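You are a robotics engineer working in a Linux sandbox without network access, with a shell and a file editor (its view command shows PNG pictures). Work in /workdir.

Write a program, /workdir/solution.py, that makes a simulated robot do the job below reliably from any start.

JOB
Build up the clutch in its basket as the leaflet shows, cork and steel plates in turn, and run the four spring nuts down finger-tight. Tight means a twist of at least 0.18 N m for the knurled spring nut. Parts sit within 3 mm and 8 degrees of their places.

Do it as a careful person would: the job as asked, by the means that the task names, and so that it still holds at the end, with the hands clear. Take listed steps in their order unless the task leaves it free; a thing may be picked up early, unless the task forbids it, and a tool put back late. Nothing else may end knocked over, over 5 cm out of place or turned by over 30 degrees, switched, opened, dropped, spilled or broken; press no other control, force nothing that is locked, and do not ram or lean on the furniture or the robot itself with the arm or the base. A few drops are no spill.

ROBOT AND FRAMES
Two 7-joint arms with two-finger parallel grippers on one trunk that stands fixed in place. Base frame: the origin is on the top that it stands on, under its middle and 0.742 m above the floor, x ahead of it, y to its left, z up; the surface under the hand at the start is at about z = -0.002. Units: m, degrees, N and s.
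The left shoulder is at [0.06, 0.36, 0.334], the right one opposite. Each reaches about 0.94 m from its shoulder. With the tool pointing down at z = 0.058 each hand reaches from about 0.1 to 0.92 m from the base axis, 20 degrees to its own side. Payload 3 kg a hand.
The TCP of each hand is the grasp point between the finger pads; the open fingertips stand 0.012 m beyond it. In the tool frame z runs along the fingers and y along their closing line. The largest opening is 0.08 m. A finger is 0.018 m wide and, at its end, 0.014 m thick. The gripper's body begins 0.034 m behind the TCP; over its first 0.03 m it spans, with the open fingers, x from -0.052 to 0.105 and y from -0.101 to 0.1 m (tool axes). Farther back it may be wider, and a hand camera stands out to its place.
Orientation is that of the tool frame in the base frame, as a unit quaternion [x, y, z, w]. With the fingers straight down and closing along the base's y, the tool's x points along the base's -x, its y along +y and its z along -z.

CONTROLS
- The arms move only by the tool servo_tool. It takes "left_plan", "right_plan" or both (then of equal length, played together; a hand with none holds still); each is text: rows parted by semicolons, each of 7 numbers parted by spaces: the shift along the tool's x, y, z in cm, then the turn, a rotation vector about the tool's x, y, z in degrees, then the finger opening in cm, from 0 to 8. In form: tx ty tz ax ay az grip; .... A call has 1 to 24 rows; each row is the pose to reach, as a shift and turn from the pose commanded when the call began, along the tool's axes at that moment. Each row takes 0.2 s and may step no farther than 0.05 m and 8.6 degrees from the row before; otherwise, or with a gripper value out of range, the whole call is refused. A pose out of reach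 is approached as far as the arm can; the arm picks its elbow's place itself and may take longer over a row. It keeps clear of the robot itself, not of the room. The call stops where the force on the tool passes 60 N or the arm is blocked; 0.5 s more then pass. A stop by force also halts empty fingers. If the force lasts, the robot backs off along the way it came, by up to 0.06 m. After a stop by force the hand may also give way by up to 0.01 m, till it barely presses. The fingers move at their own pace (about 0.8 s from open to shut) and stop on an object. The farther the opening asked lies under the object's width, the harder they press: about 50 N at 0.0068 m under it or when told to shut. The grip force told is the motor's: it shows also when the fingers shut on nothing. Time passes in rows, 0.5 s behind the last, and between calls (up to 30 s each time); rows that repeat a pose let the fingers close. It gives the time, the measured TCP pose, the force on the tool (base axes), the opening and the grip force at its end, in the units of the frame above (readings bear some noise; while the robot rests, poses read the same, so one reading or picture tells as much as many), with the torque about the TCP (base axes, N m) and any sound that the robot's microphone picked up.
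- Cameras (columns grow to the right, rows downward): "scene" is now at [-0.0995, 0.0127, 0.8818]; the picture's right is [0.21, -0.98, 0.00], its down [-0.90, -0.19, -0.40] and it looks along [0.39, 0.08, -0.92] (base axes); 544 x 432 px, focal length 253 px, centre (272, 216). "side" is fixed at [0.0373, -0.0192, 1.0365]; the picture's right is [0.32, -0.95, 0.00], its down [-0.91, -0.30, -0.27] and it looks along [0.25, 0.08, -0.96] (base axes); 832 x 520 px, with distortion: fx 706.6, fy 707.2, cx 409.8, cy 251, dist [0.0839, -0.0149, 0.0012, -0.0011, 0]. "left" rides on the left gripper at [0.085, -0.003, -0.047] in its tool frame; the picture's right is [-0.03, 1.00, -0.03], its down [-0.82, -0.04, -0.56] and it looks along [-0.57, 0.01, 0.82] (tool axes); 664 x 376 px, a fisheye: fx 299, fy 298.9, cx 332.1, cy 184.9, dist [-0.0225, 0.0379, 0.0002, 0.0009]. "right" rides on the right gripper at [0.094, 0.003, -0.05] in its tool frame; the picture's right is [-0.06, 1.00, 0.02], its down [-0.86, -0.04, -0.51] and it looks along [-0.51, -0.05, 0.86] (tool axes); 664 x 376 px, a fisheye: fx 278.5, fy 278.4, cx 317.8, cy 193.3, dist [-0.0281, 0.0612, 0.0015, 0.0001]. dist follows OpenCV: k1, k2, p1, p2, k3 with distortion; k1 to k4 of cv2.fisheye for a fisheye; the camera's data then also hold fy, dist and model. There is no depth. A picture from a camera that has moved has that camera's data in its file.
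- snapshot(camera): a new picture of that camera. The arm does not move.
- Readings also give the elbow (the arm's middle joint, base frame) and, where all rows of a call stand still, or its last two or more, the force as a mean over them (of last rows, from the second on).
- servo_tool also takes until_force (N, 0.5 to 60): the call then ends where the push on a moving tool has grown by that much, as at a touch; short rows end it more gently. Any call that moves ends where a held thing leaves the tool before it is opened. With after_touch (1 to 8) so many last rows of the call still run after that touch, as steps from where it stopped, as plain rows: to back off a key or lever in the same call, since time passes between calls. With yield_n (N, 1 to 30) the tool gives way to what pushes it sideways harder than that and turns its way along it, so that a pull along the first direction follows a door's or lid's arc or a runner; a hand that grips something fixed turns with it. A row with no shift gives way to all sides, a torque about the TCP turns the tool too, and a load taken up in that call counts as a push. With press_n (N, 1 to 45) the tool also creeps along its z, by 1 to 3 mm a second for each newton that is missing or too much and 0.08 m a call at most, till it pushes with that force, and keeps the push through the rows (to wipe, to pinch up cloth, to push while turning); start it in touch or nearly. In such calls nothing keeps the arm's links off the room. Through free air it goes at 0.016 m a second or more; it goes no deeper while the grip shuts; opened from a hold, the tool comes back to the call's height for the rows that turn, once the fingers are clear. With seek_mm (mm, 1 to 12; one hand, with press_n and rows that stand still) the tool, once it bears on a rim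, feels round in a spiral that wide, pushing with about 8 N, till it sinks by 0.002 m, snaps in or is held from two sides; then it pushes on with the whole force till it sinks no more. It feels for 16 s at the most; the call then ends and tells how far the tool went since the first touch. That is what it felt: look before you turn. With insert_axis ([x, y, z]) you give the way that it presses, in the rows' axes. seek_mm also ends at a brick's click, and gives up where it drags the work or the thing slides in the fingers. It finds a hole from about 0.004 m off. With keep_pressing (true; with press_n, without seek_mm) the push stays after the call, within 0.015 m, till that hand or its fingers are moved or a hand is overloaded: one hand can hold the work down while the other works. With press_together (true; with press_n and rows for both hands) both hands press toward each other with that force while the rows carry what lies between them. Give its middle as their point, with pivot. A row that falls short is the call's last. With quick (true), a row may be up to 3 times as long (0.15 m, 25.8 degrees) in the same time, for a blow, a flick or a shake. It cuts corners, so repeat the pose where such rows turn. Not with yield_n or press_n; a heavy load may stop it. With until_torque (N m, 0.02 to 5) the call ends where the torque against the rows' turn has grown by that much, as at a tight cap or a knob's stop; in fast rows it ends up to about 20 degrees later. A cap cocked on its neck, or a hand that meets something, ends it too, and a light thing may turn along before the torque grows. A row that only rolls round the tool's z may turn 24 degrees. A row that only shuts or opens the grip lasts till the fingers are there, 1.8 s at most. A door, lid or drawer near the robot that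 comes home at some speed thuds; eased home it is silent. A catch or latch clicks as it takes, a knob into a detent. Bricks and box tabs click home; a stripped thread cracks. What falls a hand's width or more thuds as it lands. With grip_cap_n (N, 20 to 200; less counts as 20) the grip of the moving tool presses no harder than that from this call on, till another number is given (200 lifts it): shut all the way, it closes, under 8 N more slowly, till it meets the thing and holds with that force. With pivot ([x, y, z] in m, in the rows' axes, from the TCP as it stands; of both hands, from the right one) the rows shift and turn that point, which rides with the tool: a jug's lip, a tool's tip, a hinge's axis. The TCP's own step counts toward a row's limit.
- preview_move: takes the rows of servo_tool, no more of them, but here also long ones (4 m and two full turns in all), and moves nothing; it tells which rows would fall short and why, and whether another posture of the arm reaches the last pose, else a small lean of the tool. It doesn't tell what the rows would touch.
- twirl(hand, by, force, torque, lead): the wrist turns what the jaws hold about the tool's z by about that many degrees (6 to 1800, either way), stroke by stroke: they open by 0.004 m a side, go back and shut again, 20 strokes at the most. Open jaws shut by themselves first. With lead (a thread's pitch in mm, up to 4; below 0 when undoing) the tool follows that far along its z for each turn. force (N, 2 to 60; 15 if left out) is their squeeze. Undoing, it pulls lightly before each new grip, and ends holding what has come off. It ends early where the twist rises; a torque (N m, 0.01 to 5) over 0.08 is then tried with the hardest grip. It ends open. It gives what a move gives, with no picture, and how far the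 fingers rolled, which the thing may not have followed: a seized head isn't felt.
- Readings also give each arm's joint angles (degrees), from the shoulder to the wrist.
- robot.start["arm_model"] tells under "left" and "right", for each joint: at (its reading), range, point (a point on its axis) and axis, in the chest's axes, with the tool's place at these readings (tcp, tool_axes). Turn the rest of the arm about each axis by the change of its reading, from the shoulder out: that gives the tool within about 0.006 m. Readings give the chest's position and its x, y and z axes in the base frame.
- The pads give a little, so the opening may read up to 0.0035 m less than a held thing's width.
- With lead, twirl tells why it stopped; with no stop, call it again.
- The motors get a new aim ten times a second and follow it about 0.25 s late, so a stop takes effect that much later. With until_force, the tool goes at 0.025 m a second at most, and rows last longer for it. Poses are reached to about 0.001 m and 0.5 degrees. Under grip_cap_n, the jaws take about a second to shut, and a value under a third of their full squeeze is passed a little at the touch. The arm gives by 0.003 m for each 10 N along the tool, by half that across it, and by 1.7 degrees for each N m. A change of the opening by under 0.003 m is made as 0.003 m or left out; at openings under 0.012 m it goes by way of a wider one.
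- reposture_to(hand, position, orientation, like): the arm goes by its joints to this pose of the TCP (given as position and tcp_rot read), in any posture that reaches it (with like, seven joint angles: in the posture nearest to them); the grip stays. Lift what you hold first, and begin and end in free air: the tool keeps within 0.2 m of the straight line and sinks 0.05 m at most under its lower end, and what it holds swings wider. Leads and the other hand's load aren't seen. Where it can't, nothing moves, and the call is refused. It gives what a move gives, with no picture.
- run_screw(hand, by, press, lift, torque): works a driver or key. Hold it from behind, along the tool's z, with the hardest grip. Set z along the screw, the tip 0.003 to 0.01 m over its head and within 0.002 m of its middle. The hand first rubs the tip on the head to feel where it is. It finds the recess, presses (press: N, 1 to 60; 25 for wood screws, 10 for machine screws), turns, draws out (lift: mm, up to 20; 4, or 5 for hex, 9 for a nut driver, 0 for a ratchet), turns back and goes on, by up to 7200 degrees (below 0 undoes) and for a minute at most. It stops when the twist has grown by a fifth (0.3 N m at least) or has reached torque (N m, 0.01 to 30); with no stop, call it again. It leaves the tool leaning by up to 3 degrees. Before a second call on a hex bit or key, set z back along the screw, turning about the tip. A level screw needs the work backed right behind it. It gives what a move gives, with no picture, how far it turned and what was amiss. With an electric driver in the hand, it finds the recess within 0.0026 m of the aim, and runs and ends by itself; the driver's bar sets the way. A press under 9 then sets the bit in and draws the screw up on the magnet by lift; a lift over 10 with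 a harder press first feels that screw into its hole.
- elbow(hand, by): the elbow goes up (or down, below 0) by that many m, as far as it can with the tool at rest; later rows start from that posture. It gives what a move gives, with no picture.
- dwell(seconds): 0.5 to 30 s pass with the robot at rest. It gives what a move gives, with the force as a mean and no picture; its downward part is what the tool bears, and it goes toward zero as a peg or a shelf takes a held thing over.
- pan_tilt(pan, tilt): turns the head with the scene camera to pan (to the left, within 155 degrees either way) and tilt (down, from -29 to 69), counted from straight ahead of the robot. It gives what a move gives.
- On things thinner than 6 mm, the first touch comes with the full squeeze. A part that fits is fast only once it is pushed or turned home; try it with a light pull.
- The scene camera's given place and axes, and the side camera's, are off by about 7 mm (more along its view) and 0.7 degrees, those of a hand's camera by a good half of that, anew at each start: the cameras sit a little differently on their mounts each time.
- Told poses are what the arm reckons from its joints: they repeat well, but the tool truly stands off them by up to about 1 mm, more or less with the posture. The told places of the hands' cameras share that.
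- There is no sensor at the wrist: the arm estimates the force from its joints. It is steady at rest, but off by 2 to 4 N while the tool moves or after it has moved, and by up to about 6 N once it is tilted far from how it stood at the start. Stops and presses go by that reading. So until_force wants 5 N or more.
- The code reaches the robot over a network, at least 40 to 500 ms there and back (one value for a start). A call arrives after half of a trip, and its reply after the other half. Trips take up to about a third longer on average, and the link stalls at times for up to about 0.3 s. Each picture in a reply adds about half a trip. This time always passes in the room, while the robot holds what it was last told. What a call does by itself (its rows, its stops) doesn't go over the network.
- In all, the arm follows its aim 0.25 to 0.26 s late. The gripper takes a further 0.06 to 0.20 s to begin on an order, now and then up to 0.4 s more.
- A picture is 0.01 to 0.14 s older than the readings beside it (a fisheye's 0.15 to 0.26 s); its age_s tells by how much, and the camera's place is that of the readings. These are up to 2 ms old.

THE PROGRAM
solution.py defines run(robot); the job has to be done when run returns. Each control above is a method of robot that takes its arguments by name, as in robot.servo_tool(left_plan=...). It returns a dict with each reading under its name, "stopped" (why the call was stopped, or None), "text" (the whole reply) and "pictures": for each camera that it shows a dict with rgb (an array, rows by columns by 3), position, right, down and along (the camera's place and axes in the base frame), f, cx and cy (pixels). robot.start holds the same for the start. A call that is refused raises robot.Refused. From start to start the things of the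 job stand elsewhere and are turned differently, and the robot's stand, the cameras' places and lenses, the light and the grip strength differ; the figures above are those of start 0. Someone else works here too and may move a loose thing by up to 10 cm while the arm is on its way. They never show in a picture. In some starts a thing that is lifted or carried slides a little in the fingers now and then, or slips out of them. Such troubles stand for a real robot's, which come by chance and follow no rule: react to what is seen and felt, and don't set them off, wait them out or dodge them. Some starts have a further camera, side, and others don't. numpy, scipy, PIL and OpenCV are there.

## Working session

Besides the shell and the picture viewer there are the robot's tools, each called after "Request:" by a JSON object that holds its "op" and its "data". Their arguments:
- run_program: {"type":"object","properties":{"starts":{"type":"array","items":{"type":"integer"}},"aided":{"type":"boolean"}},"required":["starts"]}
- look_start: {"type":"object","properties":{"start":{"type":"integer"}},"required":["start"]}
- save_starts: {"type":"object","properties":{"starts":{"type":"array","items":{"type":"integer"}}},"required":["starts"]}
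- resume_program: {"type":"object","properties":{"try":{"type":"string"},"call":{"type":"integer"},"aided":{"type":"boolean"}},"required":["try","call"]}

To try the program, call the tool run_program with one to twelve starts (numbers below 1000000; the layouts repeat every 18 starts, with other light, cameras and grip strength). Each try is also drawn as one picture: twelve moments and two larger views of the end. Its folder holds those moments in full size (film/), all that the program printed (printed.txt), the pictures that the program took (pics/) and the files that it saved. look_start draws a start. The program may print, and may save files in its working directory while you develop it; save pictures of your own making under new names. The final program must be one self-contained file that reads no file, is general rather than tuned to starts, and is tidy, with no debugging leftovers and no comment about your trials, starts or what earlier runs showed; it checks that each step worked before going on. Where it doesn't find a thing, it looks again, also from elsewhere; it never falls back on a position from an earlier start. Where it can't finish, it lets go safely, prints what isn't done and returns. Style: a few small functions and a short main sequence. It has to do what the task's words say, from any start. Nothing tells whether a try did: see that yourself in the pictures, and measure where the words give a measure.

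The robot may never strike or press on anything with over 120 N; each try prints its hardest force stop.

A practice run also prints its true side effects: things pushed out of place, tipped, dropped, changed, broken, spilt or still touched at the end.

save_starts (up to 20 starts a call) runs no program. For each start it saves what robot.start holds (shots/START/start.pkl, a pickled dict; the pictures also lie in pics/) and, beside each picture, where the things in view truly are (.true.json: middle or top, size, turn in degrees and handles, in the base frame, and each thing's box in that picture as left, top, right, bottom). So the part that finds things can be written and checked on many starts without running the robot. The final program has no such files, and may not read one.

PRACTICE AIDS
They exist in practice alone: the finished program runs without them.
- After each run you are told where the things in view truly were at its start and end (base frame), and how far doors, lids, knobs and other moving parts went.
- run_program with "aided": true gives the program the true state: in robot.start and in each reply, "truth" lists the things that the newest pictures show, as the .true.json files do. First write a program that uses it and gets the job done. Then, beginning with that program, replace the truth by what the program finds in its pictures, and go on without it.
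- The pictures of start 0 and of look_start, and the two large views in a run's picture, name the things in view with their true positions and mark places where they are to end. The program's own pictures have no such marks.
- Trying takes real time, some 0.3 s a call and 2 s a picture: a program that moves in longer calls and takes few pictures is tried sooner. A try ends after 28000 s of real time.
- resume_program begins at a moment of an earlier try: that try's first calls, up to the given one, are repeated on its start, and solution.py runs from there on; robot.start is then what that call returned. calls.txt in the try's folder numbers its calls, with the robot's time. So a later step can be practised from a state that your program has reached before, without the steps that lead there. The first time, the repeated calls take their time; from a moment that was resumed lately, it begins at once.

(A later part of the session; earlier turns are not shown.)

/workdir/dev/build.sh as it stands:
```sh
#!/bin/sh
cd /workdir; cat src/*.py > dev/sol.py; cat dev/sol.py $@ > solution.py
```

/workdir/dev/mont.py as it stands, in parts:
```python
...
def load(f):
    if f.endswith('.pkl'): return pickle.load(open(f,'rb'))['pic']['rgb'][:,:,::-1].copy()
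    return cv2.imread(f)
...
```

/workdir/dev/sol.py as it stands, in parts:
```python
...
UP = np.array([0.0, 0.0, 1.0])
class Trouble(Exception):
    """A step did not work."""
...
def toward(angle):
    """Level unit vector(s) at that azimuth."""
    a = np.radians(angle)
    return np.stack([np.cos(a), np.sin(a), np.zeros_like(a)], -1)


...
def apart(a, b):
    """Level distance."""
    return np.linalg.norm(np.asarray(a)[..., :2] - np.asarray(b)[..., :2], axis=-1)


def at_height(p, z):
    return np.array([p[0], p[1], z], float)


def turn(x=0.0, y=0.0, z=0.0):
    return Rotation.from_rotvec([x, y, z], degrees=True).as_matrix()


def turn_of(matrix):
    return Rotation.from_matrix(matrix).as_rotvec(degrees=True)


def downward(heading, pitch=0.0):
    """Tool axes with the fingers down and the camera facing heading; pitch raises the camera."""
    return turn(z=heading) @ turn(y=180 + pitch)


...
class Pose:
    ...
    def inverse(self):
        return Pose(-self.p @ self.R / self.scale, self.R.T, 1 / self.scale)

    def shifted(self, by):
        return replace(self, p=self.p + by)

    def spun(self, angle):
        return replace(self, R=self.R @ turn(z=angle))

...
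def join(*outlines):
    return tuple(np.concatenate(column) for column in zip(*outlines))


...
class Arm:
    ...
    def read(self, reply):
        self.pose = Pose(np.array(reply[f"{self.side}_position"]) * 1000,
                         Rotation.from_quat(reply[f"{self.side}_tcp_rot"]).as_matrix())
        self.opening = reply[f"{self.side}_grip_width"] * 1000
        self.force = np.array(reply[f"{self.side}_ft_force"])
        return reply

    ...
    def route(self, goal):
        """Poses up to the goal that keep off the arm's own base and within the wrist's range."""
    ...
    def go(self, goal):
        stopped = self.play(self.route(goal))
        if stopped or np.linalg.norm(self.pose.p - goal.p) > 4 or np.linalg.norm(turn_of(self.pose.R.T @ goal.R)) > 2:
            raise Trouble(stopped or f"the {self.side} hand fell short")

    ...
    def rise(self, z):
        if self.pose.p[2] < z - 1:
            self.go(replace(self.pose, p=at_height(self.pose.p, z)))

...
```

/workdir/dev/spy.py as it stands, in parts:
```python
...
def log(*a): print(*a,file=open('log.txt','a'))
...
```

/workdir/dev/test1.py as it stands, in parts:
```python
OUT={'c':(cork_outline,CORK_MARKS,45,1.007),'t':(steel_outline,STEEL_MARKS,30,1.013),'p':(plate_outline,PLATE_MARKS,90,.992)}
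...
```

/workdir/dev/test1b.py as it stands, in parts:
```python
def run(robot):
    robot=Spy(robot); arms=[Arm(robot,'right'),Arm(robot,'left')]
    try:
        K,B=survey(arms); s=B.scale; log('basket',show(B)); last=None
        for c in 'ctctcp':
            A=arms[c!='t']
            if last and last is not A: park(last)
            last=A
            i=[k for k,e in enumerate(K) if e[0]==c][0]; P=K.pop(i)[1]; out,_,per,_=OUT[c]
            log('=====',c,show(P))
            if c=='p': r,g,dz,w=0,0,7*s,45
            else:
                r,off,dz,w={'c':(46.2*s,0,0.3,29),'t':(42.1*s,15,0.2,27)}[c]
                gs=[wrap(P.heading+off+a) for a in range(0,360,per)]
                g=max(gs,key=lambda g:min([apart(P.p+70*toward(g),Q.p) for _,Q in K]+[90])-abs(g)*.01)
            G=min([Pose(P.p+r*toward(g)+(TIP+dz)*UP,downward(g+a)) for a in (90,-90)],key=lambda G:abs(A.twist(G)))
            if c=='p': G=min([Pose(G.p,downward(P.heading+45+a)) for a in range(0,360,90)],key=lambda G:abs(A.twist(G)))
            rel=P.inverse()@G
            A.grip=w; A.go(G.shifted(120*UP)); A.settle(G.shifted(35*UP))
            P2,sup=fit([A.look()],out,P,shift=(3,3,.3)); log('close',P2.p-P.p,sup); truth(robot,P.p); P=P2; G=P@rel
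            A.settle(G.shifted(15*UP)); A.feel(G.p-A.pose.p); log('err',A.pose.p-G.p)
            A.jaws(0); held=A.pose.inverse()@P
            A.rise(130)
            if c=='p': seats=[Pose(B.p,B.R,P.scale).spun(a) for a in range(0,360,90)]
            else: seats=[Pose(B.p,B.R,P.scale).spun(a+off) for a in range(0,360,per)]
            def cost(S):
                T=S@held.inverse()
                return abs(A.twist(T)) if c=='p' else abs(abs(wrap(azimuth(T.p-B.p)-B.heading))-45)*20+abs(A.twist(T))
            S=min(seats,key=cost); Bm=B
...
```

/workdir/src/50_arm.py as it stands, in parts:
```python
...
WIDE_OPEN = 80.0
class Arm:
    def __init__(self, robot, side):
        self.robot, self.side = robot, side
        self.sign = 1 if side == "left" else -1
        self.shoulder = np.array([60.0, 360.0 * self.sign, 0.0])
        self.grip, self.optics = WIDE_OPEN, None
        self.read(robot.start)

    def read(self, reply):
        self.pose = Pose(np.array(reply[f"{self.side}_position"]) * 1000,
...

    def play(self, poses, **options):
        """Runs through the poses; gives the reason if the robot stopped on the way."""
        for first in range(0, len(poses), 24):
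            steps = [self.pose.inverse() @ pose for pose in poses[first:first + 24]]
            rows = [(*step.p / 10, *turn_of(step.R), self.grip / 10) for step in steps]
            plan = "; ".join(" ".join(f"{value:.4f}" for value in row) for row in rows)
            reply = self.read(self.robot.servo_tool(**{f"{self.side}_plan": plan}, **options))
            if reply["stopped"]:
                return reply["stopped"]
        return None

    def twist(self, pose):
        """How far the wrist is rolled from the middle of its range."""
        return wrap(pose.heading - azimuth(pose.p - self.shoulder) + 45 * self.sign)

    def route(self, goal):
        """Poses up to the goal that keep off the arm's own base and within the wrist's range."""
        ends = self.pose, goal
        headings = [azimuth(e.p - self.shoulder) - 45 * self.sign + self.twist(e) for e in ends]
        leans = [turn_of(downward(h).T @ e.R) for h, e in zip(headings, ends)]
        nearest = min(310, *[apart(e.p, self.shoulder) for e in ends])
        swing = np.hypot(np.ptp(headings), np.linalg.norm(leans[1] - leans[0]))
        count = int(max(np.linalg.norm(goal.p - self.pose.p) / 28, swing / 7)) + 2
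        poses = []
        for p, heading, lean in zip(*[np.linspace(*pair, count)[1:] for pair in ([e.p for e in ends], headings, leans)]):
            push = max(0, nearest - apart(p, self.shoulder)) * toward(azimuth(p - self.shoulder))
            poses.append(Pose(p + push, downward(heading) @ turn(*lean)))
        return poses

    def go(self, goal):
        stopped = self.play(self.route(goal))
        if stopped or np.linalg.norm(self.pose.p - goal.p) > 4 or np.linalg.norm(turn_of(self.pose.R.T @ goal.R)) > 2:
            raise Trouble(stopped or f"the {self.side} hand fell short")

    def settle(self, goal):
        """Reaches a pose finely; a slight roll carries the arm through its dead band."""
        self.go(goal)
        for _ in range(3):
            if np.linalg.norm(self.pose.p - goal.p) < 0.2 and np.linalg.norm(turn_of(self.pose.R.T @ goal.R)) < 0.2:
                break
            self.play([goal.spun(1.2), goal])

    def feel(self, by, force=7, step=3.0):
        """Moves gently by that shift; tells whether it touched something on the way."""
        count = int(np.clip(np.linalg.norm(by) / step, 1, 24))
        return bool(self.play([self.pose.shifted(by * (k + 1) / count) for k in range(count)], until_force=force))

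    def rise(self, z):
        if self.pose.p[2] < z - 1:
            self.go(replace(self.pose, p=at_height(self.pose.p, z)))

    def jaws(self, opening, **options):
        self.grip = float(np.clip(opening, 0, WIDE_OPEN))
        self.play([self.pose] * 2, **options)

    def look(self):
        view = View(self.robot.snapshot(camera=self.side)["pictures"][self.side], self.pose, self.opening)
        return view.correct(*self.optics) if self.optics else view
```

```bash
cd /workdir; for n in 0 21; do tail -14 runs/009_start$n/log.txt | grep -v '\^\|File'; done; sed -n '/^basket/,$p' runs/009_start4/log.txt | cut -c1-220
```

```text
  #42 pic 18 left
  #43 t88 servo l  [279.8  50.2 200.1] h45.1 [-0.06  4.94] F [0.5, -1.1, -0.7] Mz -0.19 w80.0 0.1  
  #44 t94 servo l  [269.6 619.6 383. ] h44.9 [-0.24  0.27] F [-1.5, -0.5, -0.3] Mz -0.03 w80.0 0.0  
basket [246.47  72.32  -2.75] h-0.4 ax[ 0. -0.] s1.009
===== c [243.97 251.83  17.37] h-0.5 ax[ 0. -0.] s1.009
  #45 t98 servo l  [278.5 437.2 254.1] h-4.4 [-0.36 -0.45] F [-1.7, 0.0, -0.3] Mz -0.11 w29.1 0.1  
Traceback (most recent call last):
<run_path>.Trouble: the left hand fell short

  #45 t90 servo l  [315.4 226.  158.6] h-117.7 [ 0.22 -0.14] F [-0.7, 0.9, 0.3] Mz 0.03 w28.6 0.1  
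  #46 t91 servo l  [309.4 215.2 149.1] h-123.8 [ 0.11 -0.2 ] F [0.2, 0.0, -0.8] Mz -0.03 w28.6 0.1  
  #47 t92 servo l  [308.5 214.8  71.6] h-124.2 [-0.05  0.1 ] F [0.6, 0.2, -0.5] Mz 0.0 w28.6 0.0  
Traceback (most recent call last):
<run_path>.Trouble: the left hand fell short

basket [283.5   10.69  -2.32] h-7.0 ax[ 0. -0.] s1.010
===== c [300.7  194.61  15.86] h-0.2 ax[0. 0.] s1.020
  #45 t92 servo l  [335.7 228.7 145.5] h-44.7 [-0.23  0.34] F [0.2, 1.9, -0.1] Mz -0.03 w28.4 0.1  
  #46 t94 servo l  [334.8 227.6  64.2] h-45.2 [ 0.21 -0.09] F [0.5, -0.1, -1.6] Mz 0.0 w28.4 0.1  
  #47 t95 servo l  [334.1 227.6  62.7] h-45.6 [-0.47  0.07] F [-0.3, 1.5, -0.4] Mz -0.05 w28.4 0.1  
  #48 t96 servo l  [333.2 227.9  63.2] h-44.6 [ 0.21 -0.09] F [-0.3, 1.6, -0.8] Mz 0.02 w28.4 0.2  
  #49 t97 servo l  [334.  227.   63.2] h-45.6 [ 0.21 -0.09] F [0.8, 1.9, -1.1] Mz 0.02 w28.4 0.0  
  #50 pic 19 left
close [-0.04 -0.58  0.01] 0.7671390671661094
   TRUTH [('cork-l', [0.301, 0.194, 0.017], 0, -90.0)]
  #51 t98 servo l  [334.  227.3  43.7] h-45.2 [-0.21  0.09] F [1.3, 3.1, -1.7] Mz -0.01 w28.4 0.0  
  #52 t99 servo l  [333.9 226.8  42.8] h-45.2 [-0.11  0.04] F [0.8, 3.5, -1.3] Mz 0.07 w28.4 0.0  
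  #53 t100 servo l  [332.9 227.4  43.9] h-45.2 [ 0.17 -0.19] F [0.2, 3.0, -1.5] Mz 0.07 w28.4 0.1  
  #54 t101 servo l  [334.5 226.6  42.3] h-44.9 [-0.11  0.04] F [0.2, 2.5, -1.3] Mz -0.11 w28.4 0.0  
  #55 t102 servo l {'until_force': 7} [333.4 226.7  28.2] h-44.9 [-0.21  0.09] F [0.3, 0.9, 0.7] Mz -0.04 w28.4 0.1  
err [-0.37 -0.21  0.03]
  #56 t104 servo l  [333.4 226.7  28.2] h-44.9 [-0.21  0.09] F [0.3, 0.8, 0.6] Mz -0.04 w16.4 66.5  
  #57 t106 servo l  [333.8 226.9 129.8] h-45.0 [0.04 0.11] F [-1.3, 0.0, 0.5] Mz -0.15 w16.4 65.6  
  #58 t109 servo l  [311.7 -25.7 128. ] h-141.6 [-0.4  0.1] F [-1.4, 1.0, 0.3] Mz 0.08 w16.4 66.1  
  #59 t110 servo l  [312.  -25.4  94.6] h-141.6 [-0.    0.36] F [-1.0, 0.8, -2.0] Mz -0.02 w16.4 66.1  
  #60 t111 servo l  [312.2 -25.3  95.7] h-142.1 [-0.29 -0.22] F [-0.2, -0.8, -0.9] Mz -0.23 w16.4 66.0  
  #61 t112 servo l  [312.5 -26.7  94.5] h-141.6 [-0.04  0.11] F [0.3, 0.4, -0.6] Mz -0.23 w16.4 66.0  
  #62 t113 servo l  [311.1 -25.7  94.8] h-142.0 [-0.04  0.11] F [1.1, -0.6, -0.2] Mz 0.06 w16.4 65.9  
  #63 pic 20 left
held [-1.56  0.73 -0.51] [281.12  11.56  82.1 ] h-97.5 ax[ 0.07 -0.35] s1.020 0.6411784911395819
basket [ 0.48  0.02 -0.21] 0.5755013735432613 0.5185317571597884
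   TRUTH [('cork-l', [0.282, 0.012, 0.084], 0, 173.0)]
  #64 t114 servo l  [313.9 -25.6  60.6] h-141.5 [-0.69  0.24] F [-1.1, 0.6, -0.6] Mz 0.19 w16.4 66.9  
  #65 t115 servo l  [314.4 -26.8  61.7] h-141.4 [-0.17 -0.55] F [-2.0, 1.4, -1.2] Mz 0.13 w16.4 65.9  
  #66 t116 servo l  [313.8 -26.3  61.4] h-141.5 [-0.22  0.29] F [-1.7, 0.2, -1.0] Mz 0.2 w16.4 65.8  
  #67 t117 servo l  [313.9 -25.7  61.2] h-141.4 [-0.69 -0.12] F [-0.9, 0.6, -0.9] Mz 0.02 w16.4 66.3  
  #68 pic 21 left
held [-0.48 -0.3   0.42] [283.09  10.79  48.39] h-96.4 ax[-0.35  0.63] s1.020 0.6633925643518715
basket [-0.19  0.09 -0.43] 0.36937571867417773 0.4727361844501689
   TRUTH [('cork-l', [0.284, 0.011, 0.05], 0, 173.0)]
  #69 t118 servo l  [313.8 -26.1  59.1] h-141.9 [ 0.04 -0.11] F [-0.6, 0.4, -0.9] Mz 0.17 w16.4 65.6  
  #70 t119 servo l  [313.8 -25.9  60. ] h-141.9 [ 0.04 -0.11] F [-0.5, 0.4, -0.2] Mz 0.16 w16.4 66.2  
  #71 t120 servo l  [314.  -27.   58.6] h-142.0 [0.43 0.15] F [-1.1, 1.0, 0.0] Mz 0.0 w16.4 66.5  
  #72 t121 servo l  [314.5 -26.   59.2] h-141.9 [-0.51  0.07] F [-0.5, 0.3, 0.1] Mz 0.01 w16.4 65.9  
  #73 t124 servo l {'until_force': 7} [313.4 -27.   51. ] h-141.9 [-0.51  0.07] F [-2.0, -0.3, 0.7] Mz -0.02 w16.4 65.6 stopped in row 9 (left hand): the force on the tool changed by as much as was asked; the commanded p
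touch True bottom [-0.52 -0.83 40.24]
  #74 t125 servo l  [314.4 -26.   51.1] h-141.9 [-0.51  0.07] F [-1.8, -0.1, 0.3] Mz -0.04 w23.2 0.0  
  #75 t126 servo l  [313.8 -26.  120.2] h-141.9 [-0.51  0.07] F [-1.0, 0.9, -1.7] Mz 0.08 w23.2 0.0  
  #76 t128 servo l  [264.   -4.7 136.8] h-141.9 [-0.  0.] F [0.3, 1.0, 0.7] Mz -0.09 w80.0 0.1  
  #77 pic 22 left
   TRUTH [('cork-l', [0.283, 0.01, 0.025], 0, 173.0)]
  #78 t129 servo l  [264.4  -4.8 200.1] h-141.9 [0.11 0.04] F [1.2, 1.4, -0.5] Mz -0.03 w80.0 0.1  
  #79 t134 servo l  [288.9 567.9 360.7] h24.3 [0.06 0.25] F [-1.1, 2.4, 0.1] Mz -0.05 w80.0 0.0  
  #80 t136 servo l  [270.8 620.5 379.9] h44.8 [-0.02 -0.26] F [-0.2, 0.5, -0.8] Mz -0.06 w80.0 0.0  
===== t [ 241.93 -296.15   15.94] h13.6 ax[-0.  0.] s1.020
  #81 t140 servo r  [ 292.9 -396.3  226.5] h62.3 [0.08 0.31] F [-1.3, 0.5, -0.1] Mz 0.37 w27.6 0.1  
Traceback (most recent call last):
  File "solution.py", line 573, in run
    A.grip=w; A.go(G.shifted(120*UP)); A.settle(G.shifted(35*UP))
              ~~~~^^^^^^^^^^^^^^^^^^^
  File "solution.py", line 470, in go
    raise Trouble(stopped or f"the {self.side} hand fell short")
<run_path>.Trouble: the right hand fell short
```

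```bash
cd /workdir
cat > dev/test2.py <<'E'
def run(robot):
    A=Arm(robot,'left'); rng=np.random.default_rng(0); aim=[A.pose]; D=[]
    def play(poses,**k):
        steps=[aim[0].inverse()@p for p in poses]
        r=A.read(robot.servo_tool(left_plan='; '.join(' '.join('%.5f'%v for v in (*s.p/10,*turn_of(s.R),8)) for s in steps),**k)); aim[0]=poses[-1]; return r
    def err(): return np.r_[A.pose.p-aim[0].p,turn_of(A.pose.R@aim[0].R.T)]
    B=Arm(robot,'right'); B.rise(400); B.go(Pose(np.array([270,-620,380.]),downward(-45)))
    play(A.route(A.pose.shifted(60*UP)))
    for G in (Pose(np.array([312,-25,130.]),downward(-141)),Pose(np.array([334,200,130.]),downward(-45)),Pose(np.array([280,60,130.]),downward(0))):
        play(A.route(G.shifted(100*UP))); play(A.route(G)); log('G',err())
        ends={'none':lambda g:[g],'rep':lambda g:[g]*4,'w.6':lambda g:[g.spun(.6),g],'w1.2':lambda g:[g.spun(1.2),g],'w3':lambda g:[g.spun(3),g],'w8':lambda g:[g.spun(7),g],
              'z1.2':lambda g:[g.shifted(1.2*UP),g],'z3':lambda g:[g.shifted(3*UP),g],'z10':lambda g:[g.shifted(10*UP),g],'z30':lambda g:[g.shifted(30*UP),g],'z3rep':lambda g:[g.shifted(3*UP),g,g,g]}
        for name,f in ends.items():
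            E=[]
            for k in range(8):
                r=play(f(G.shifted(rng.normal(size=3)*.7))); E.append(err()); D.append((name,aim[0].p,err(),r['left_joint angles'],r['left_elbow']))
            E=np.array(E); log(name,E.mean(0),E.std(0))
        for k in range(6):
            play([G.shifted(rng.normal(size=3)*.7)]); a=err(); A.read(robot.elbow(hand='left',by=.01*(-1)**k)); log('elbow',a,err())
    log(r['text'])
    pickle.dump(D,open('D.pkl','wb'))
E
dev/build.sh dev/spy.py dev/test2.py; grep -h "stopped in" runs/009_start4/log.txt | cut -c100-
```

```text
 Mz -0.02 w16.4 65.6 stopped in row 9 (left hand): the force on the tool changed by as much as was asked; the commanded pose now lies on the row's line, as far along as the tool got 
```

Request:
{"op": "run_program", "data": {"starts": [4], "aided": true}}

```text
start 4: the program ran to its end; ended at 337 s after 309 calls; force stops 0; side effects: none; picture: runs/010_start4/film.png
truly, at the start (base frame, m): cork-lined plate middle [0.301, 0.194, 0.017], turned -90.0 degrees; toothed steel plate middle [0.242, -0.297, 0.016], turned -92.0 degrees; cork-lined plate middle [0.305, 0.344, 0.017], turned -102.0 degrees; toothed steel plate middle [0.399, -0.316, 0.016], turned -109.0 degrees; cork-lined plate middle [0.445, 0.293, 0.017], turned -101.0 degrees; pressure plate middle [0.436, 0.174, 0.024], turned -101.0 degrees; brass thrust button middle [0.412, 0.026, 0.007], turned 7.0 degrees; clutch spring middle [0.243, -0.378, 0.007], turned -22.0 degrees; clutch spring middle [0.388, -0.23, 0.004], turned -6.0 degrees; clutch spring middle [0.287, -0.086, 0.007], turned -81.0 degrees; clutch spring middle [0.178, -0.049, 0.007], turned 180.0 degrees; knurled spring nut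 middle [0.163, -0.2, 0.002], turned -137.0 degrees; knurled spring nut middle [0.136, -0.16, 0.002], turned 74.0 degrees; knurled spring nut middle [0.155, 0.097, 0.002], turned 162.0 degrees; knurled spring nut middle [0.146, -0.003, 0.002], turned -6.0 degrees; clutch pack leaflet middle [0.604, -0.051, 0.135], turned -98.0 degrees
truly, at the end (base frame, m): cork-lined plate middle [0.301, 0.194, 0.017], turned -90.0 degrees; toothed steel plate middle [0.242, -0.297, 0.016], turned -92.0 degrees; cork-lined plate middle [0.305, 0.344, 0.017], turned -102.0 degrees; toothed steel plate middle [0.399, -0.316, 0.016], turned -109.0 degrees; cork-lined plate middle [0.445, 0.293, 0.017], turned -101.0 degrees; pressure plate middle [0.436, 0.174, 0.024], turned -101.0 degrees; brass thrust button middle [0.412, 0.026, 0.007], turned 7.0 degrees; clutch spring middle [0.243, -0.378, 0.007], turned -22.0 degrees; clutch spring middle [0.388, -0.23, 0.004], turned -6.0 degrees; clutch spring middle [0.287, -0.086, 0.007], turned -81.0 degrees; clutch spring middle [0.178, -0.049, 0.007], turned 180.0 degrees; knurled spring nut middle [0.163, -0.2, 0.002], turned -137.0 degrees; knurled spring nut middle [0.136, -0.16, 0.002], turned 74.0 degrees; knurled spring nut middle [0.155, 0.097, 0.002], turned 162.0 degrees; knurled spring nut middle [0.146, -0.003, 0.002], turned -6.0 degrees; clutch pack leaflet middle [0.604, -0.051, 0.135], turned -98.0 degrees
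```

```bash
cd /workdir; cat runs/010_start4/log.txt | cut -c1-200
```

```text
G [ 0.7  -0.5  -0.6   0.15 -0.07  0.26]
none [ 0.43 -0.21 -0.18  0.05 -0.1   0.19] [0.25 0.13 0.3  0.04 0.01 0.05]
rep [ 0.42 -0.26 -0.03  0.04 -0.11  0.15] [0.34 0.34 0.27 0.   0.   0.  ]
w.6 [ 0.39 -0.12 -0.3   0.11 -0.05 -0.28] [0.22 0.44 0.14 0.04 0.05 0.06]
w1.2 [ 0.52 -0.15 -0.2   0.14 -0.06  0.02] [0.16 0.16 0.15 0.01 0.04 0.15]
w3 [ 0.47  0.18 -0.38  0.12  0.01 -0.07] [0.28 0.18 0.25 0.02 0.05 0.11]
w8 [ 0.43  0.14 -0.45  0.13 -0.03  0.04] [0.36 0.22 0.15 0.02 0.05 0.14]
z1.2 [ 0.64 -0.03 -0.49  0.15 -0.07  0.06] [0.25 0.31 0.21 0.   0.   0.07]
z3 [ 0.4   0.03 -0.52  0.15 -0.07  0.04] [0.19 0.2  0.31 0.   0.   0.06]
z10 [ 0.57 -0.15 -0.58  0.15 -0.07  0.01] [0.26 0.38 0.15 0.   0.   0.  ]
z30 [ 0.45 -0.16 -0.24  0.11 -0.14  0.14] [0.42 0.28 0.23 0.03 0.07 0.05]
z3rep [ 0.46 -0.4  -0.59  0.15 -0.07  0.12] [0.2  0.31 0.33 0.   0.   0.06]
elbow [ 1.   -0.24 -0.57  0.15 -0.07  0.15] [ 0.5  -0.44 -0.57  0.15 -0.07  0.01]
elbow [ 0.83  0.09 -0.32  0.15 -0.07  0.15] [ 0.63 -0.01 -0.92  0.15 -0.07  0.15]
elbow [ 0.47 -1.03 -1.25  0.15 -0.07  0.01] [ 0.67 -0.03 -1.15  0.11  0.04  0.01]
elbow [ 0.54 -0.52 -0.38  0.15 -0.07  0.01] [ 0.84 -0.32 -0.38  0.15 -0.07  0.01]
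elbow [ 0.58 -0.58 -0.7   0.15 -0.07  0.01] [ 0.68 -0.58 -0.5   0.11  0.04  0.15]
elbow [ 0.9  -0.52 -0.14  0.15 -0.07  0.01] [ 1.   -0.42 -0.24  0.15 -0.07  0.01]
G [ 0.   -0.3  -0.9  -0.02  0.26 -0.03]
none [ 0.29 -0.45 -0.68 -0.15  0.2  -0.03] [0.22 0.21 0.25 0.05 0.02 0.  ]
rep [ 0.51 -0.24 -0.71 -0.17  0.19 -0.03] [0.19 0.2  0.34 0.   0.   0.  ]
w.6 [ 0.56 -0.27 -0.57 -0.07  0.17  0.13] [0.25 0.23 0.25 0.04 0.04 0.11]
w1.2 [ 0.61 -0.24 -0.59 -0.05  0.19 -0.03] [0.31 0.26 0.2  0.02 0.05 0.06]
w3 [ 0.45 -0.18 -0.63 -0.03  0.15 -0.05] [0.21 0.13 0.24 0.04 0.04 0.08]
w8 [ 0.53 -0.32 -0.5  -0.05 -0.12  0.06] [0.22 0.27 0.28 0.07 0.15 0.13]
z1.2 [ 0.62 -0.09 -0.31 -0.1  -0.13 -0.03] [0.29 0.31 0.32 0.07 0.03 0.  ]
z3 [ 0.59 -0.59 -0.47 -0.06 -0.11 -0.03] [0.21 0.29 0.2  0.05 0.02 0.  ]
z10 [ 0.66 -0.46 -0.34 -0.06 -0.11 -0.03] [0.3  0.25 0.22 0.05 0.02 0.  ]
z30 [ 0.8  -0.08 -0.44 -0.04 -0.11 -0.03] [0.18 0.26 0.31 0.   0.   0.  ]
z3rep [ 0.66 -0.4  -0.23 -0.06 -0.11 -0.03] [0.24 0.21 0.2  0.05 0.02 0.  ]
elbow [ 0.62  0.21 -0.7  -0.19 -0.17 -0.03] [ 0.82  0.11 -0.6  -0.04 -0.11 -0.03]
elbow [ 0.62 -0.26 -0.65 -0.19 -0.17 -0.03] [ 0.52 -0.16 -0.75 -0.04 -0.11 -0.03]
elbow [ 0.45  0.11 -0.13 -0.04 -0.11 -0.03] [ 0.35 -0.09 -0.23 -0.04 -0.11 -0.03]
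elbow [ 0.48 -0.38 -0.37 -0.09 -0.21 -0.03] [ 0.38 -0.18 -0.37 -0.04 -0.11 -0.03]
elbow [ 0.53 -0.15 -0.7  -0.04 -0.11 -0.03] [ 0.43 -0.45 -0.8  -0.04 -0.11 -0.03]
elbow [ 0.56 -0.9  -0.06 -0.19 -0.17 -0.03] [ 0.56 -0.7  -0.36 -0.04 -0.11 -0.03]
G [ 0.6  -0.3  -0.8   0.34  0.23  0.11]
none [ 0.96 -0.51 -0.75  0.23  0.11  0.09] [0.4  0.15 0.24 0.   0.   0.05]
rep [ 0.8  -0.34 -0.32  0.23  0.11  0.11] [0.28 0.17 0.42 0.   0.   0.  ]
w.6 [ 0.65 -0.39 -0.49 -0.09  0.04  0.23] [0.28 0.31 0.27 0.12 0.06 0.  ]
w1.2 [ 0.85 -0.13 -0.44 -0.11  0.   -0.04] [0.22 0.19 0.25 0.   0.   0.16]
w3 [ 0.67 -0.6  -0.65 -0.13 -0.07 -0.01] [0.26 0.29 0.16 0.04 0.06 0.16]
w8 [ 0.48 -0.53 -0.65 -0.11 -0.19  0.04] [0.22 0.23 0.29 0.   0.06 0.14]
z1.2 [ 0.44 -0.31 -0.28 -0.11 -0.21 -0.11] [0.2  0.29 0.24 0.   0.04 0.  ]
z3 [ 0.44 -0.28 -0.42 -0.11 -0.17 -0.11] [0.33 0.14 0.19 0.   0.06 0.  ]
z10 [ 0.56 -0.45 -0.23 -0.11 -0.16 -0.11] [0.3  0.26 0.17 0.   0.06 0.  ]
z30 [ 0.65 -0.19 -0.27 -0.09 -0.16 -0.11] [0.38 0.45 0.24 0.05 0.06 0.  ]
z3rep [ 0.58 -0.36 -0.38 -0.11 -0.21 -0.11] [0.27 0.27 0.19 0.   0.04 0.  ]
elbow [ 0.33 -0.61 -0.73 -0.11 -0.23 -0.11] [ 0.13 -0.71 -0.73 -0.11 -0.11 -0.11]
elbow [ 0.49 -0.07 -0.6  -0.11 -0.11 -0.11] [ 0.49 -0.07 -0.6  -0.11 -0.23 -0.11]
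elbow [ 0.15 -0.03 -0.76 -0.11 -0.23 -0.11] [ 0.15 -0.23 -0.76 -0.11 -0.11 -0.11]
elbow [ 0.31  0.09 -0.82 -0.11 -0.23 -0.11] [ 0.41  0.09 -0.82 -0.11 -0.23 -0.11]
elbow [ 0.95  0.04 -0.63 -0.11 -0.23 -0.11] [ 0.75 -0.06 -0.63 -0.11 -0.11 -0.11]
elbow [ 0.37 -0.18 -0.16 -0.11 -0.23 -0.11] [ 0.87 -0.18 -0.26 -0.11 -0.23 -0.11]
time: 325.9
left_position: [0.2803, 0.0591, 0.1294]
left_tcp_rot: [0.001, 1.0, -0.001, 0.002]
left_ft_force: [0.9, 2.2, 0.4]
left_mean force: [0.98, 2.21, 0.37]
left_moment: [-0.19, 0.2, 0.0]
left_grip_width: 0.08
left_grip_force: 0.0
left_joint angles: [-22.0, -25.0, 85.4, 157.9, 48.6, 34.0, 19.7]
left_elbow: [-0.0269, 0.2359, 0.623]
right_position: [0.2701, -0.6202, 0.38]
right_tcp_rot: [0.383, 0.924, -0.001, -0.001]
right_ft_force: [1.0, 0.3, -0.6]
right_mean force: [0.92, 0.39, -0.83]
right_moment: [-0.44, 0.2, 0.06]
right_grip_width: 0.08
right_grip_force: 0.0
right_joint angles: [-30.3, -42.8, -17.1, 148.4, -12.2, 73.5, 5.5]
right_elbow: [-0.0881, -0.302, 0.62]
left joints allow a turn about the tool's z of: [250.0, -110.0]
chest position: [0.0001, -0.0001, 0.334]
chest axes: [[1.0, 0.0, 0.0], [0.0, 1.0, 0.0], [0.0, 0.0, 1.0]]
head pan, tilt: [-1.1, 65.2]
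```

```bash
cd /workdir; python - <<'E'
import pickle,numpy as np
np.set_printoptions(precision=2,suppress=True,linewidth=200)
D=pickle.load(open('runs/010_start4/D.pkl','rb'))
for k in list(range(8,16))+list(range(24,32))+list(range(88+8,88+16))+list(range(176+8,176+16))+list(range(176+64,176+72)):
    n,a,e,j,el=D[k]; print(n,a,a+e[:3],e[:3],'step',a-D[k-1][1],a+e[:3]-D[k-1][1]-D[k-1][2][:3])
E
```

```text
rep [312.63 -24.93 129.48] [312.6 -25.6 129.7] [-0.03 -0.67  0.22] step [-0.32  0.53 -0.77] [-1.1  0.  -0.8]
rep [311.35 -25.32 130.15] [311.5 -25.6 130.3] [ 0.15 -0.28  0.15] step [-1.28 -0.39  0.67] [-1.1  0.   0.6]
rep [311.29 -25.15 129.89] [311.6 -25.4 129.5] [ 0.31 -0.25 -0.39] step [-0.06  0.17 -0.27] [ 0.1  0.2 -0.8]
rep [312.38 -24.85 130.25] [312.7 -25.4 130.4] [ 0.32 -0.55  0.15] step [1.09 0.3  0.36] [1.1 0.  0.9]
rep [311.54 -25.09 130.55] [311.7 -25.4 130.2] [ 0.16 -0.31 -0.35] step [-0.84 -0.24  0.3 ] [-1.   0.  -0.2]
rep [313.05 -25.88 131.06] [313.6 -25.5 131.2] [0.55 0.38 0.14] step [ 1.5  -0.79  0.51] [ 1.9 -0.1  1. ]
rep [312.94 -24.45 130.19] [313.8 -24.3 130.4] [0.86 0.15 0.21] step [-0.1   1.43 -0.87] [ 0.2  1.2 -0.8]
rep [311.78 -23.98 131.37] [312.8 -24.5 131. ] [ 1.02 -0.52 -0.37] step [-1.16  0.47  1.19] [-1.  -0.2  0.6]
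w1.2 [312.7  -25.43 131.28] [313.3 -25.4 131.3] [0.6  0.03 0.02] step [ 2.25 -0.47  0.8 ] [2.2 0.1 1.1]
w1.2 [311.08 -25.46 130.65] [311.8 -25.6 130.3] [ 0.72 -0.14 -0.35] step [-1.63 -0.03 -0.62] [-1.5 -0.2 -1. ]
w1.2 [312.03 -23.6  130.13] [312.6 -24.  130.1] [ 0.57 -0.4  -0.03] step [ 0.96  1.86 -0.52] [ 0.8  1.6 -0.2]
w1.2 [311.56 -25.26 129.24] [312.  -25.4 128.8] [ 0.44 -0.14 -0.44] step [-0.48 -1.67 -0.9 ] [-0.6 -1.4 -1.3]
w1.2 [311.11 -24.56 130.41] [311.8 -24.7 130.1] [ 0.69 -0.14 -0.31] step [-0.45  0.71  1.17] [-0.2  0.7  1.3]
w1.2 [312.91 -25.53 131.18] [313.1 -25.9 131. ] [ 0.19 -0.37 -0.18] step [ 1.8  -0.97  0.78] [ 1.3 -1.2  0.9]
w1.2 [311.8 -23.9 129.7] [312.2 -23.8 129.5] [ 0.4  0.1 -0.2] step [-1.11  1.63 -1.49] [-0.9  2.1 -1.5]
w1.2 [311.49 -24.83 130.72] [312.  -25.  130.6] [ 0.51 -0.17 -0.12] step [-0.31 -0.93  1.02] [-0.2 -1.2  1.1]
rep [333.9  199.56 130.04] [334.6 199.2 129.5] [ 0.7  -0.36 -0.54] step [ 2.54 -0.62  0.06] [ 2.8 -0.5 -0.3]
rep [334.29 199.82 129.68] [334.6 199.2 129.5] [ 0.31 -0.62 -0.18] step [ 0.39  0.26 -0.36] [0. 0. 0.]
rep [334.86 199.23 130.72] [335.7 199.2 129.5] [ 0.84 -0.03 -1.22] step [ 0.57 -0.59  1.05] [1.1 0.  0. ]
rep [334.12 199.44 129.8 ] [334.5 199.3 129.3] [ 0.38 -0.14 -0.5 ] step [-0.74  0.21 -0.92] [-1.2  0.1 -0.2]
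rep [333.36 200.47 130.24] [333.6 200.4 129.3] [ 0.24 -0.07 -0.94] step [-0.77  1.04  0.45] [-0.9  1.1  0. ]
rep [333.61 199.23 130.21] [334.2 198.9 129.2] [ 0.59 -0.33 -1.01] step [ 0.25 -1.24 -0.03] [ 0.6 -1.5 -0.1]
rep [334.67 199.92 130.29] [335.1 199.9 129.4] [ 0.43 -0.02 -0.89] step [1.06 0.69 0.08] [0.9 1.  0.2]
rep [333.74 200.05 129.8 ] [334.3 199.7 129.4] [ 0.56 -0.35 -0.4 ] step [-0.93  0.13 -0.5 ] [-0.8 -0.2  0. ]
rep [279.28  60.45 128.93] [279.9  59.8 128.4] [ 0.62 -0.65 -0.53] step [-0.16  1.06 -1.36] [-1.   0.9 -0.8]
rep [279.61  60.03 129.12] [280.8  59.7 128.4] [ 1.19 -0.33 -0.72] step [ 0.33 -0.43  0.19] [ 0.9 -0.1  0. ]
rep [280.46  59.99 129.27] [280.8  59.7 128.4] [ 0.34 -0.29 -0.87] step [ 0.84 -0.04  0.15] [0. 0. 0.]
rep [278.94  58.9  130.04] [280.   58.8 130.2] [ 1.06 -0.1   0.16] step [-1.52 -1.08  0.76] [-0.8 -0.9  1.8]
rep [279.19  59.04 129.84] [280.   58.8 130.2] [ 0.81 -0.24  0.36] step [ 0.25  0.14 -0.2 ] [0. 0. 0.]
rep [281.59  60.19 130.53] [282.1  59.6 130. ] [ 0.51 -0.59 -0.53] step [2.4  1.15 0.7 ] [ 2.1  0.8 -0.2]
rep [280.15  60.55 129.06] [281.2  60.3 129.1] [ 1.05 -0.25  0.04] step [-1.45  0.35 -1.47] [-0.9  0.7 -0.9]
rep [279.7   60.18 129.99] [280.5  59.9 129.5] [ 0.8  -0.28 -0.49] step [-0.45 -0.37  0.93] [-0.7 -0.4  0.4]
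z10 [280.4   61.67 130.14] [281.1  61.4 129.7] [ 0.7  -0.27 -0.44] step [ 1.67  0.45 -0.74] [ 2.2  0.6 -0.5]
z10 [280.58  59.48 130.79] [280.7  59.2 130.6] [ 0.12 -0.28 -0.19] step [ 0.17 -2.19  0.65] [-0.4 -2.2  0.9]
z10 [280.12  59.68 131.48] [281.   59.4 131.3] [ 0.88 -0.28 -0.18] step [-0.46  0.2   0.69] [0.3 0.2 0.7]
z10 [279.79  60.01 129.86] [280.   59.4 129.8] [ 0.21 -0.61 -0.06] step [-0.33  0.32 -1.62] [-1.   0.  -1.5]
z10 [279.47  60.37 130.52] [280.3  60.3 130. ] [ 0.83 -0.07 -0.52] step [-0.32  0.37  0.65] [0.3 0.9 0.2]
z10 [280.25  58.35 130.71] [281.2  57.4 130.6] [ 0.95 -0.95 -0.11] step [ 0.78 -2.02  0.19] [ 0.9 -2.9  0.6]
z10 [279.75  59.15 130.42] [280.1  58.7 130.4] [ 0.35 -0.45 -0.02] step [-0.49  0.8  -0.28] [-1.1  1.3 -0.2]
z10 [280.39  59.27 131.73] [280.8  58.6 131.4] [ 0.41 -0.67 -0.33] step [0.64 0.12 1.31] [ 0.7 -0.1  1. ]
```

```bash
cd /workdir
python - <<'E'
s=open('src/50_arm.py').read()
s=s.replace("""        self.read(robot.start)
""","""        self.read(robot.start)
        self.aim = self.pose
""")
a=s.index("    def play"); b=s.index("    def twist")
s=s[:a]+'''    def play(self, poses, **options):
        """Runs through the poses; gives the reason if the robot stopped on the way.

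        Rows count from the commanded pose, which is not told, so aim keeps an estimate of it.
        """
        for first in range(0, len(poses), 24):
            steps = [self.aim.inverse() @ pose for pose in poses[first:first + 24]]
            rows = [(*step.p / 10, *turn_of(step.R), self.grip / 10) for step in steps]
            plan = "; ".join(" ".join(f"{value:.4f}" for value in row) for row in rows)
            stopped = self.read(self.robot.servo_tool(**{f"{self.side}_plan": plan}, **options))["stopped"]
            meant = self.aim @ steps[-1]
            if stopped or not self.is_at(meant):
                self.aim = self.pose
                return stopped
            self.aim = Pose(meant.p + 0.35 * (self.pose.p - meant.p),
                            meant.R @ turn(*0.35 * turn_of(meant.R.T @ self.pose.R)))
        return None

    def is_at(self, goal):
        return np.linalg.norm(self.pose.p - goal.p) < 5 and np.linalg.norm(turn_of(self.pose.R.T @ goal.R)) < 2.5

'''+s[b:]
a=s.index("    def go"); b=s.index("    def look")
s=s[:a]+'''    def go(self, goal):
        stopped = self.play(self.route(goal))
        if stopped or not self.is_at(goal):
            raise Trouble(stopped or f"the {self.side} hand fell short")

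    def settle(self, goal):
        """Reaches a pose as finely as the arm's steps of a millimetre allow."""
        self.go(goal)
        for allowed in (0.4, 0.45, 0.5, 0.6, 0.7):
            if abs(self.pose.p - goal.p).max() < allowed:
                break
            self.play([goal])

    def feel(self, by, force=7, step=3.0):
        """Moves gently by that shift; tells whether it touched something on the way."""
        count = int(np.clip(np.linalg.norm(by) / step, 1, 24))
        return bool(self.play([self.aim.shifted(by * (k + 1) / count) for k in range(count)], until_force=force))

    def rise(self, z):
        if self.aim.p[2] < z - 1:
            self.go(replace(self.aim, p=at_height(self.aim.p, z)))

    def jaws(self, opening, **options):
        self.grip = float(np.clip(opening, 0, WIDE_OPEN))
        self.play([self.aim] * 2, **options)

'''+s[b:]
s=s.replace("ends = self.pose, goal","ends = self.aim, goal").replace("goal.p - self.pose.p) / 28","goal.p - self.aim.p) / 28")
open('src/50_arm.py','w').write(s)
s=open('dev/test1b.py').read()
s=s.replace("""            A=arms[c!='t']
""","""            i=[k for k,e in enumerate(K) if e[0]==c][0]; P=K.pop(i)[1]; out,_,per,_=OUT[c]
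            A=arms[c!='t']
            if apart(P.p,A.shoulder)<(320 if c=='p' else 290): A=arms[c=='t']
""").replace("""            i=[k for k,e in enumerate(K) if e[0]==c][0]; P=K.pop(i)[1]; out,_,per,_=OUT[c]
            log""","""            log""").replace("-abs(g)*.01)","-abs(g)*.01-2*max(0,abs(apart(P.p+r*toward(g),A.shoulder)-540)-220))")
s=s.replace("A.feel(G.p-A.pose.p)","A.feel((G.p-A.aim.p)*UP)")
open('dev/test1b.py','w').write(s)
E
dev/build.sh dev/spy.py dev/test1.py dev/test1b.py; python -c "import solution"
```

```text
(no output)
```

Request:
{"op": "run_program", "data": {"starts": [0,21,4], "aided": true}}

```text
start 0: the program ran to its end; ended at 345 s after 212 calls; force stops 0; side effects: none; picture: runs/011_start0/film.png
truly, at the start (base frame, m): cork-lined plate middle [0.244, 0.252, 0.019], turned -91.0 degrees; toothed steel plate middle [0.251, -0.239, 0.018], turned -81.0 degrees; cork-lined plate middle [0.251, 0.387, 0.019], turned -85.0 degrees; toothed steel plate middle [0.362, -0.244, 0.018], turned -106.0 degrees; cork-lined plate middle [0.385, 0.37, 0.019], turned -89.0 degrees; pressure plate middle [0.376, 0.251, 0.025], turned -94.0 degrees; brass thrust button middle [0.424, 0.056, 0.008], turned 25.0 degrees; clutch spring middle [0.315, 0.118, 0.008], turned 43.0 degrees; clutch spring middle [0.165, 0.083, 0.008], turned 96.0 degrees; clutch spring middle [0.407, -0.006, 0.008], turned 95.0 degrees; clutch spring middle [0.228, -0.325, 0.008], turned -78.0 degrees; knurled spring nut middle [0.386, 0.147, 0.004], turned 120.0 degrees; knurled spring nut middle [0.131, -0.199, 0.004], turned 5.0 degrees; knurled spring nut middle [0.439, 0.12, 0.004], turned 47.0 degrees; knurled spring nut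 middle [0.373, -0.075, 0.018], turned -105.0 degrees; clutch pack leaflet middle [0.572, 0.084, 0.138], turned -91.0 degrees
truly, at the end (base frame, m): cork-lined plate middle [0.247, 0.072, 0.026], turned -91.0 degrees; toothed steel plate middle [0.246, 0.072, 0.029], turned -94.0 degrees; cork-lined plate middle [0.246, 0.072, 0.036], turned -1.0 degrees; toothed steel plate middle [0.246, 0.071, 0.034], turned -90.0 degrees; cork-lined plate middle [0.247, 0.072, 0.031], turned -136.0 degrees; pressure plate middle [0.246, 0.072, 0.046], turned 179.0 degrees; brass thrust button middle [0.424, 0.056, 0.008], turned 25.0 degrees; clutch spring middle [0.315, 0.118, 0.008], turned 43.0 degrees; clutch spring middle [0.165, 0.083, 0.008], turned 96.0 degrees; clutch spring middle [0.407, -0.006, 0.008], turned 95.0 degrees; clutch spring middle [0.228, -0.325, 0.008], turned -78.0 degrees; knurled spring nut middle [0.386, 0.147, 0.004], turned 120.0 degrees; knurled spring nut middle [0.131, -0.199, 0.004], turned 5.0 degrees; knurled spring nut middle [0.439, 0.12, 0.004], turned 47.0 degrees; knurled spring nut middle [0.373, -0.075, 0.018], turned -105.0 degrees; clutch pack leaflet middle [0.572, 0.084, 0.138], turned -91.0 degrees

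start 21: the program ran to its end; ended at 103 s after 55 calls; force stops 0; side effects: none; picture: runs/011_start21/film.png
truly, at the start (base frame, m): cork-lined plate middle [0.267, 0.243, 0.018], turned -79.0 degrees; toothed steel plate middle [0.28, -0.246, 0.017], turned -86.0 degrees; cork-lined plate middle [0.25, 0.388, 0.018], turned -79.0 degrees; toothed steel plate middle [0.438, -0.234, 0.017], turned -79.0 degrees; cork-lined plate middle [0.387, 0.389, 0.018], turned -86.0 degrees; pressure plate middle [0.422, 0.232, 0.025], turned -76.0 degrees; brass thrust button middle [0.418, -0.017, 0.008], turned -113.0 degrees; clutch spring middle [0.283, -0.11, 0.024], turned 62.0 degrees; clutch spring middle [0.202, -0.172, 0.008], turned -70.0 degrees; clutch spring middle [0.394, 0.099, 0.008], turned -134.0 degrees; clutch spring middle [0.525, -0.228, 0.008], turned 40.0 degrees; knurled spring nut middle [0.21, -0.003, 0.003], turned -122.0 degrees; knurled spring nut middle [0.466, -0.1, 0.019], turned -23.0 degrees; knurled spring nut middle [0.485, -0.31, 0.003], turned -115.0 degrees; knurled spring nut middle [0.346, 0.034, 0.003], turned -63.0 degrees; clutch pack leaflet middle [0.61, 0.054, 0.134], turned -87.0 degrees
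truly, at the end (base frame, m): cork-lined plate middle [0.267, 0.243, 0.02], turned -80.0 degrees; toothed steel plate middle [0.28, -0.246, 0.017], turned -86.0 degrees; cork-lined plate middle [0.25, 0.388, 0.018], turned -79.0 degrees; toothed steel plate middle [0.438, -0.234, 0.017], turned -79.0 degrees; cork-lined plate middle [0.387, 0.389, 0.018], turned -86.0 degrees; pressure plate middle [0.422, 0.232, 0.025], turned -76.0 degrees; brass thrust button middle [0.418, -0.017, 0.008], turned -113.0 degrees; clutch spring middle [0.283, -0.11, 0.024], turned 62.0 degrees; clutch spring middle [0.202, -0.172, 0.008], turned -70.0 degrees; clutch spring middle [0.394, 0.099, 0.008], turned -134.0 degrees; clutch spring middle [0.525, -0.228, 0.008], turned 40.0 degrees; knurled spring nut middle [0.21, -0.003, 0.003], turned -122.0 degrees; knurled spring nut middle [0.466, -0.1, 0.019], turned -23.0 degrees; knurled spring nut middle [0.485, -0.31, 0.003], turned -115.0 degrees; knurled spring nut middle [0.346, 0.034, 0.003], turned -63.0 degrees; clutch pack leaflet middle [0.61, 0.054, 0.134], turned -87.0 degrees
FAILED

start 4: the program ran to its end; ended at 121 s after 72 calls; force stops 0; side effects: none; picture: runs/011_start4/film.png
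truly, at the start (base frame, m): cork-lined plate middle [0.301, 0.194, 0.017], turned -90.0 degrees; toothed steel plate middle [0.242, -0.297, 0.016], turned -92.0 degrees; cork-lined plate middle [0.305, 0.344, 0.017], turned -102.0 degrees; toothed steel plate middle [0.399, -0.316, 0.016], turned -109.0 degrees; cork-lined plate middle [0.445, 0.293, 0.017], turned -101.0 degrees; pressure plate middle [0.436, 0.174, 0.024], turned -101.0 degrees; brass thrust button middle [0.412, 0.026, 0.007], turned 7.0 degrees; clutch spring middle [0.243, -0.378, 0.007], turned -22.0 degrees; clutch spring middle [0.388, -0.23, 0.004], turned -6.0 degrees; clutch spring middle [0.287, -0.086, 0.007], turned -81.0 degrees; clutch spring middle [0.178, -0.049, 0.007], turned 180.0 degrees; knurled spring nut middle [0.163, -0.2, 0.002], turned -137.0 degrees; knurled spring nut middle [0.136, -0.16, 0.002], turned 74.0 degrees; knurled spring nut middle [0.155, 0.097, 0.002], turned 162.0 degrees; knurled spring nut middle [0.146, -0.003, 0.002], turned -6.0 degrees; clutch pack leaflet middle [0.604, -0.051, 0.135], turned -98.0 degrees
truly, at the end (base frame, m): cork-lined plate middle [0.284, 0.011, 0.025], turned -97.0 degrees; toothed steel plate middle [0.242, -0.297, 0.016], turned -92.0 degrees; cork-lined plate middle [0.305, 0.344, 0.017], turned -102.0 degrees; toothed steel plate middle [0.399, -0.316, 0.016], turned -109.0 degrees; cork-lined plate middle [0.445, 0.293, 0.017], turned -101.0 degrees; pressure plate middle [0.436, 0.174, 0.024], turned -101.0 degrees; brass thrust button middle [0.412, 0.026, 0.007], turned 7.0 degrees; clutch spring middle [0.243, -0.378, 0.007], turned -22.0 degrees; clutch spring middle [0.388, -0.23, 0.004], turned -6.0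 degrees; clutch spring middle [0.287, -0.086, 0.007], turned -81.0 degrees; clutch spring middle [0.178, -0.049, 0.007], turned 180.0 degrees; knurled spring nut middle [0.163, -0.2, 0.002], turned -137.0 degrees; knurled spring nut middle [0.136, -0.16, 0.002], turned 74.0 degrees; knurled spring nut middle [0.155, 0.097, 0.002], turned 162.0 degrees; knurled spring nut middle [0.146, -0.003, 0.002], turned -6.0 degrees; clutch pack leaflet middle [0.604, -0.051, 0.135], turned -98.0 degrees
FAILED
```

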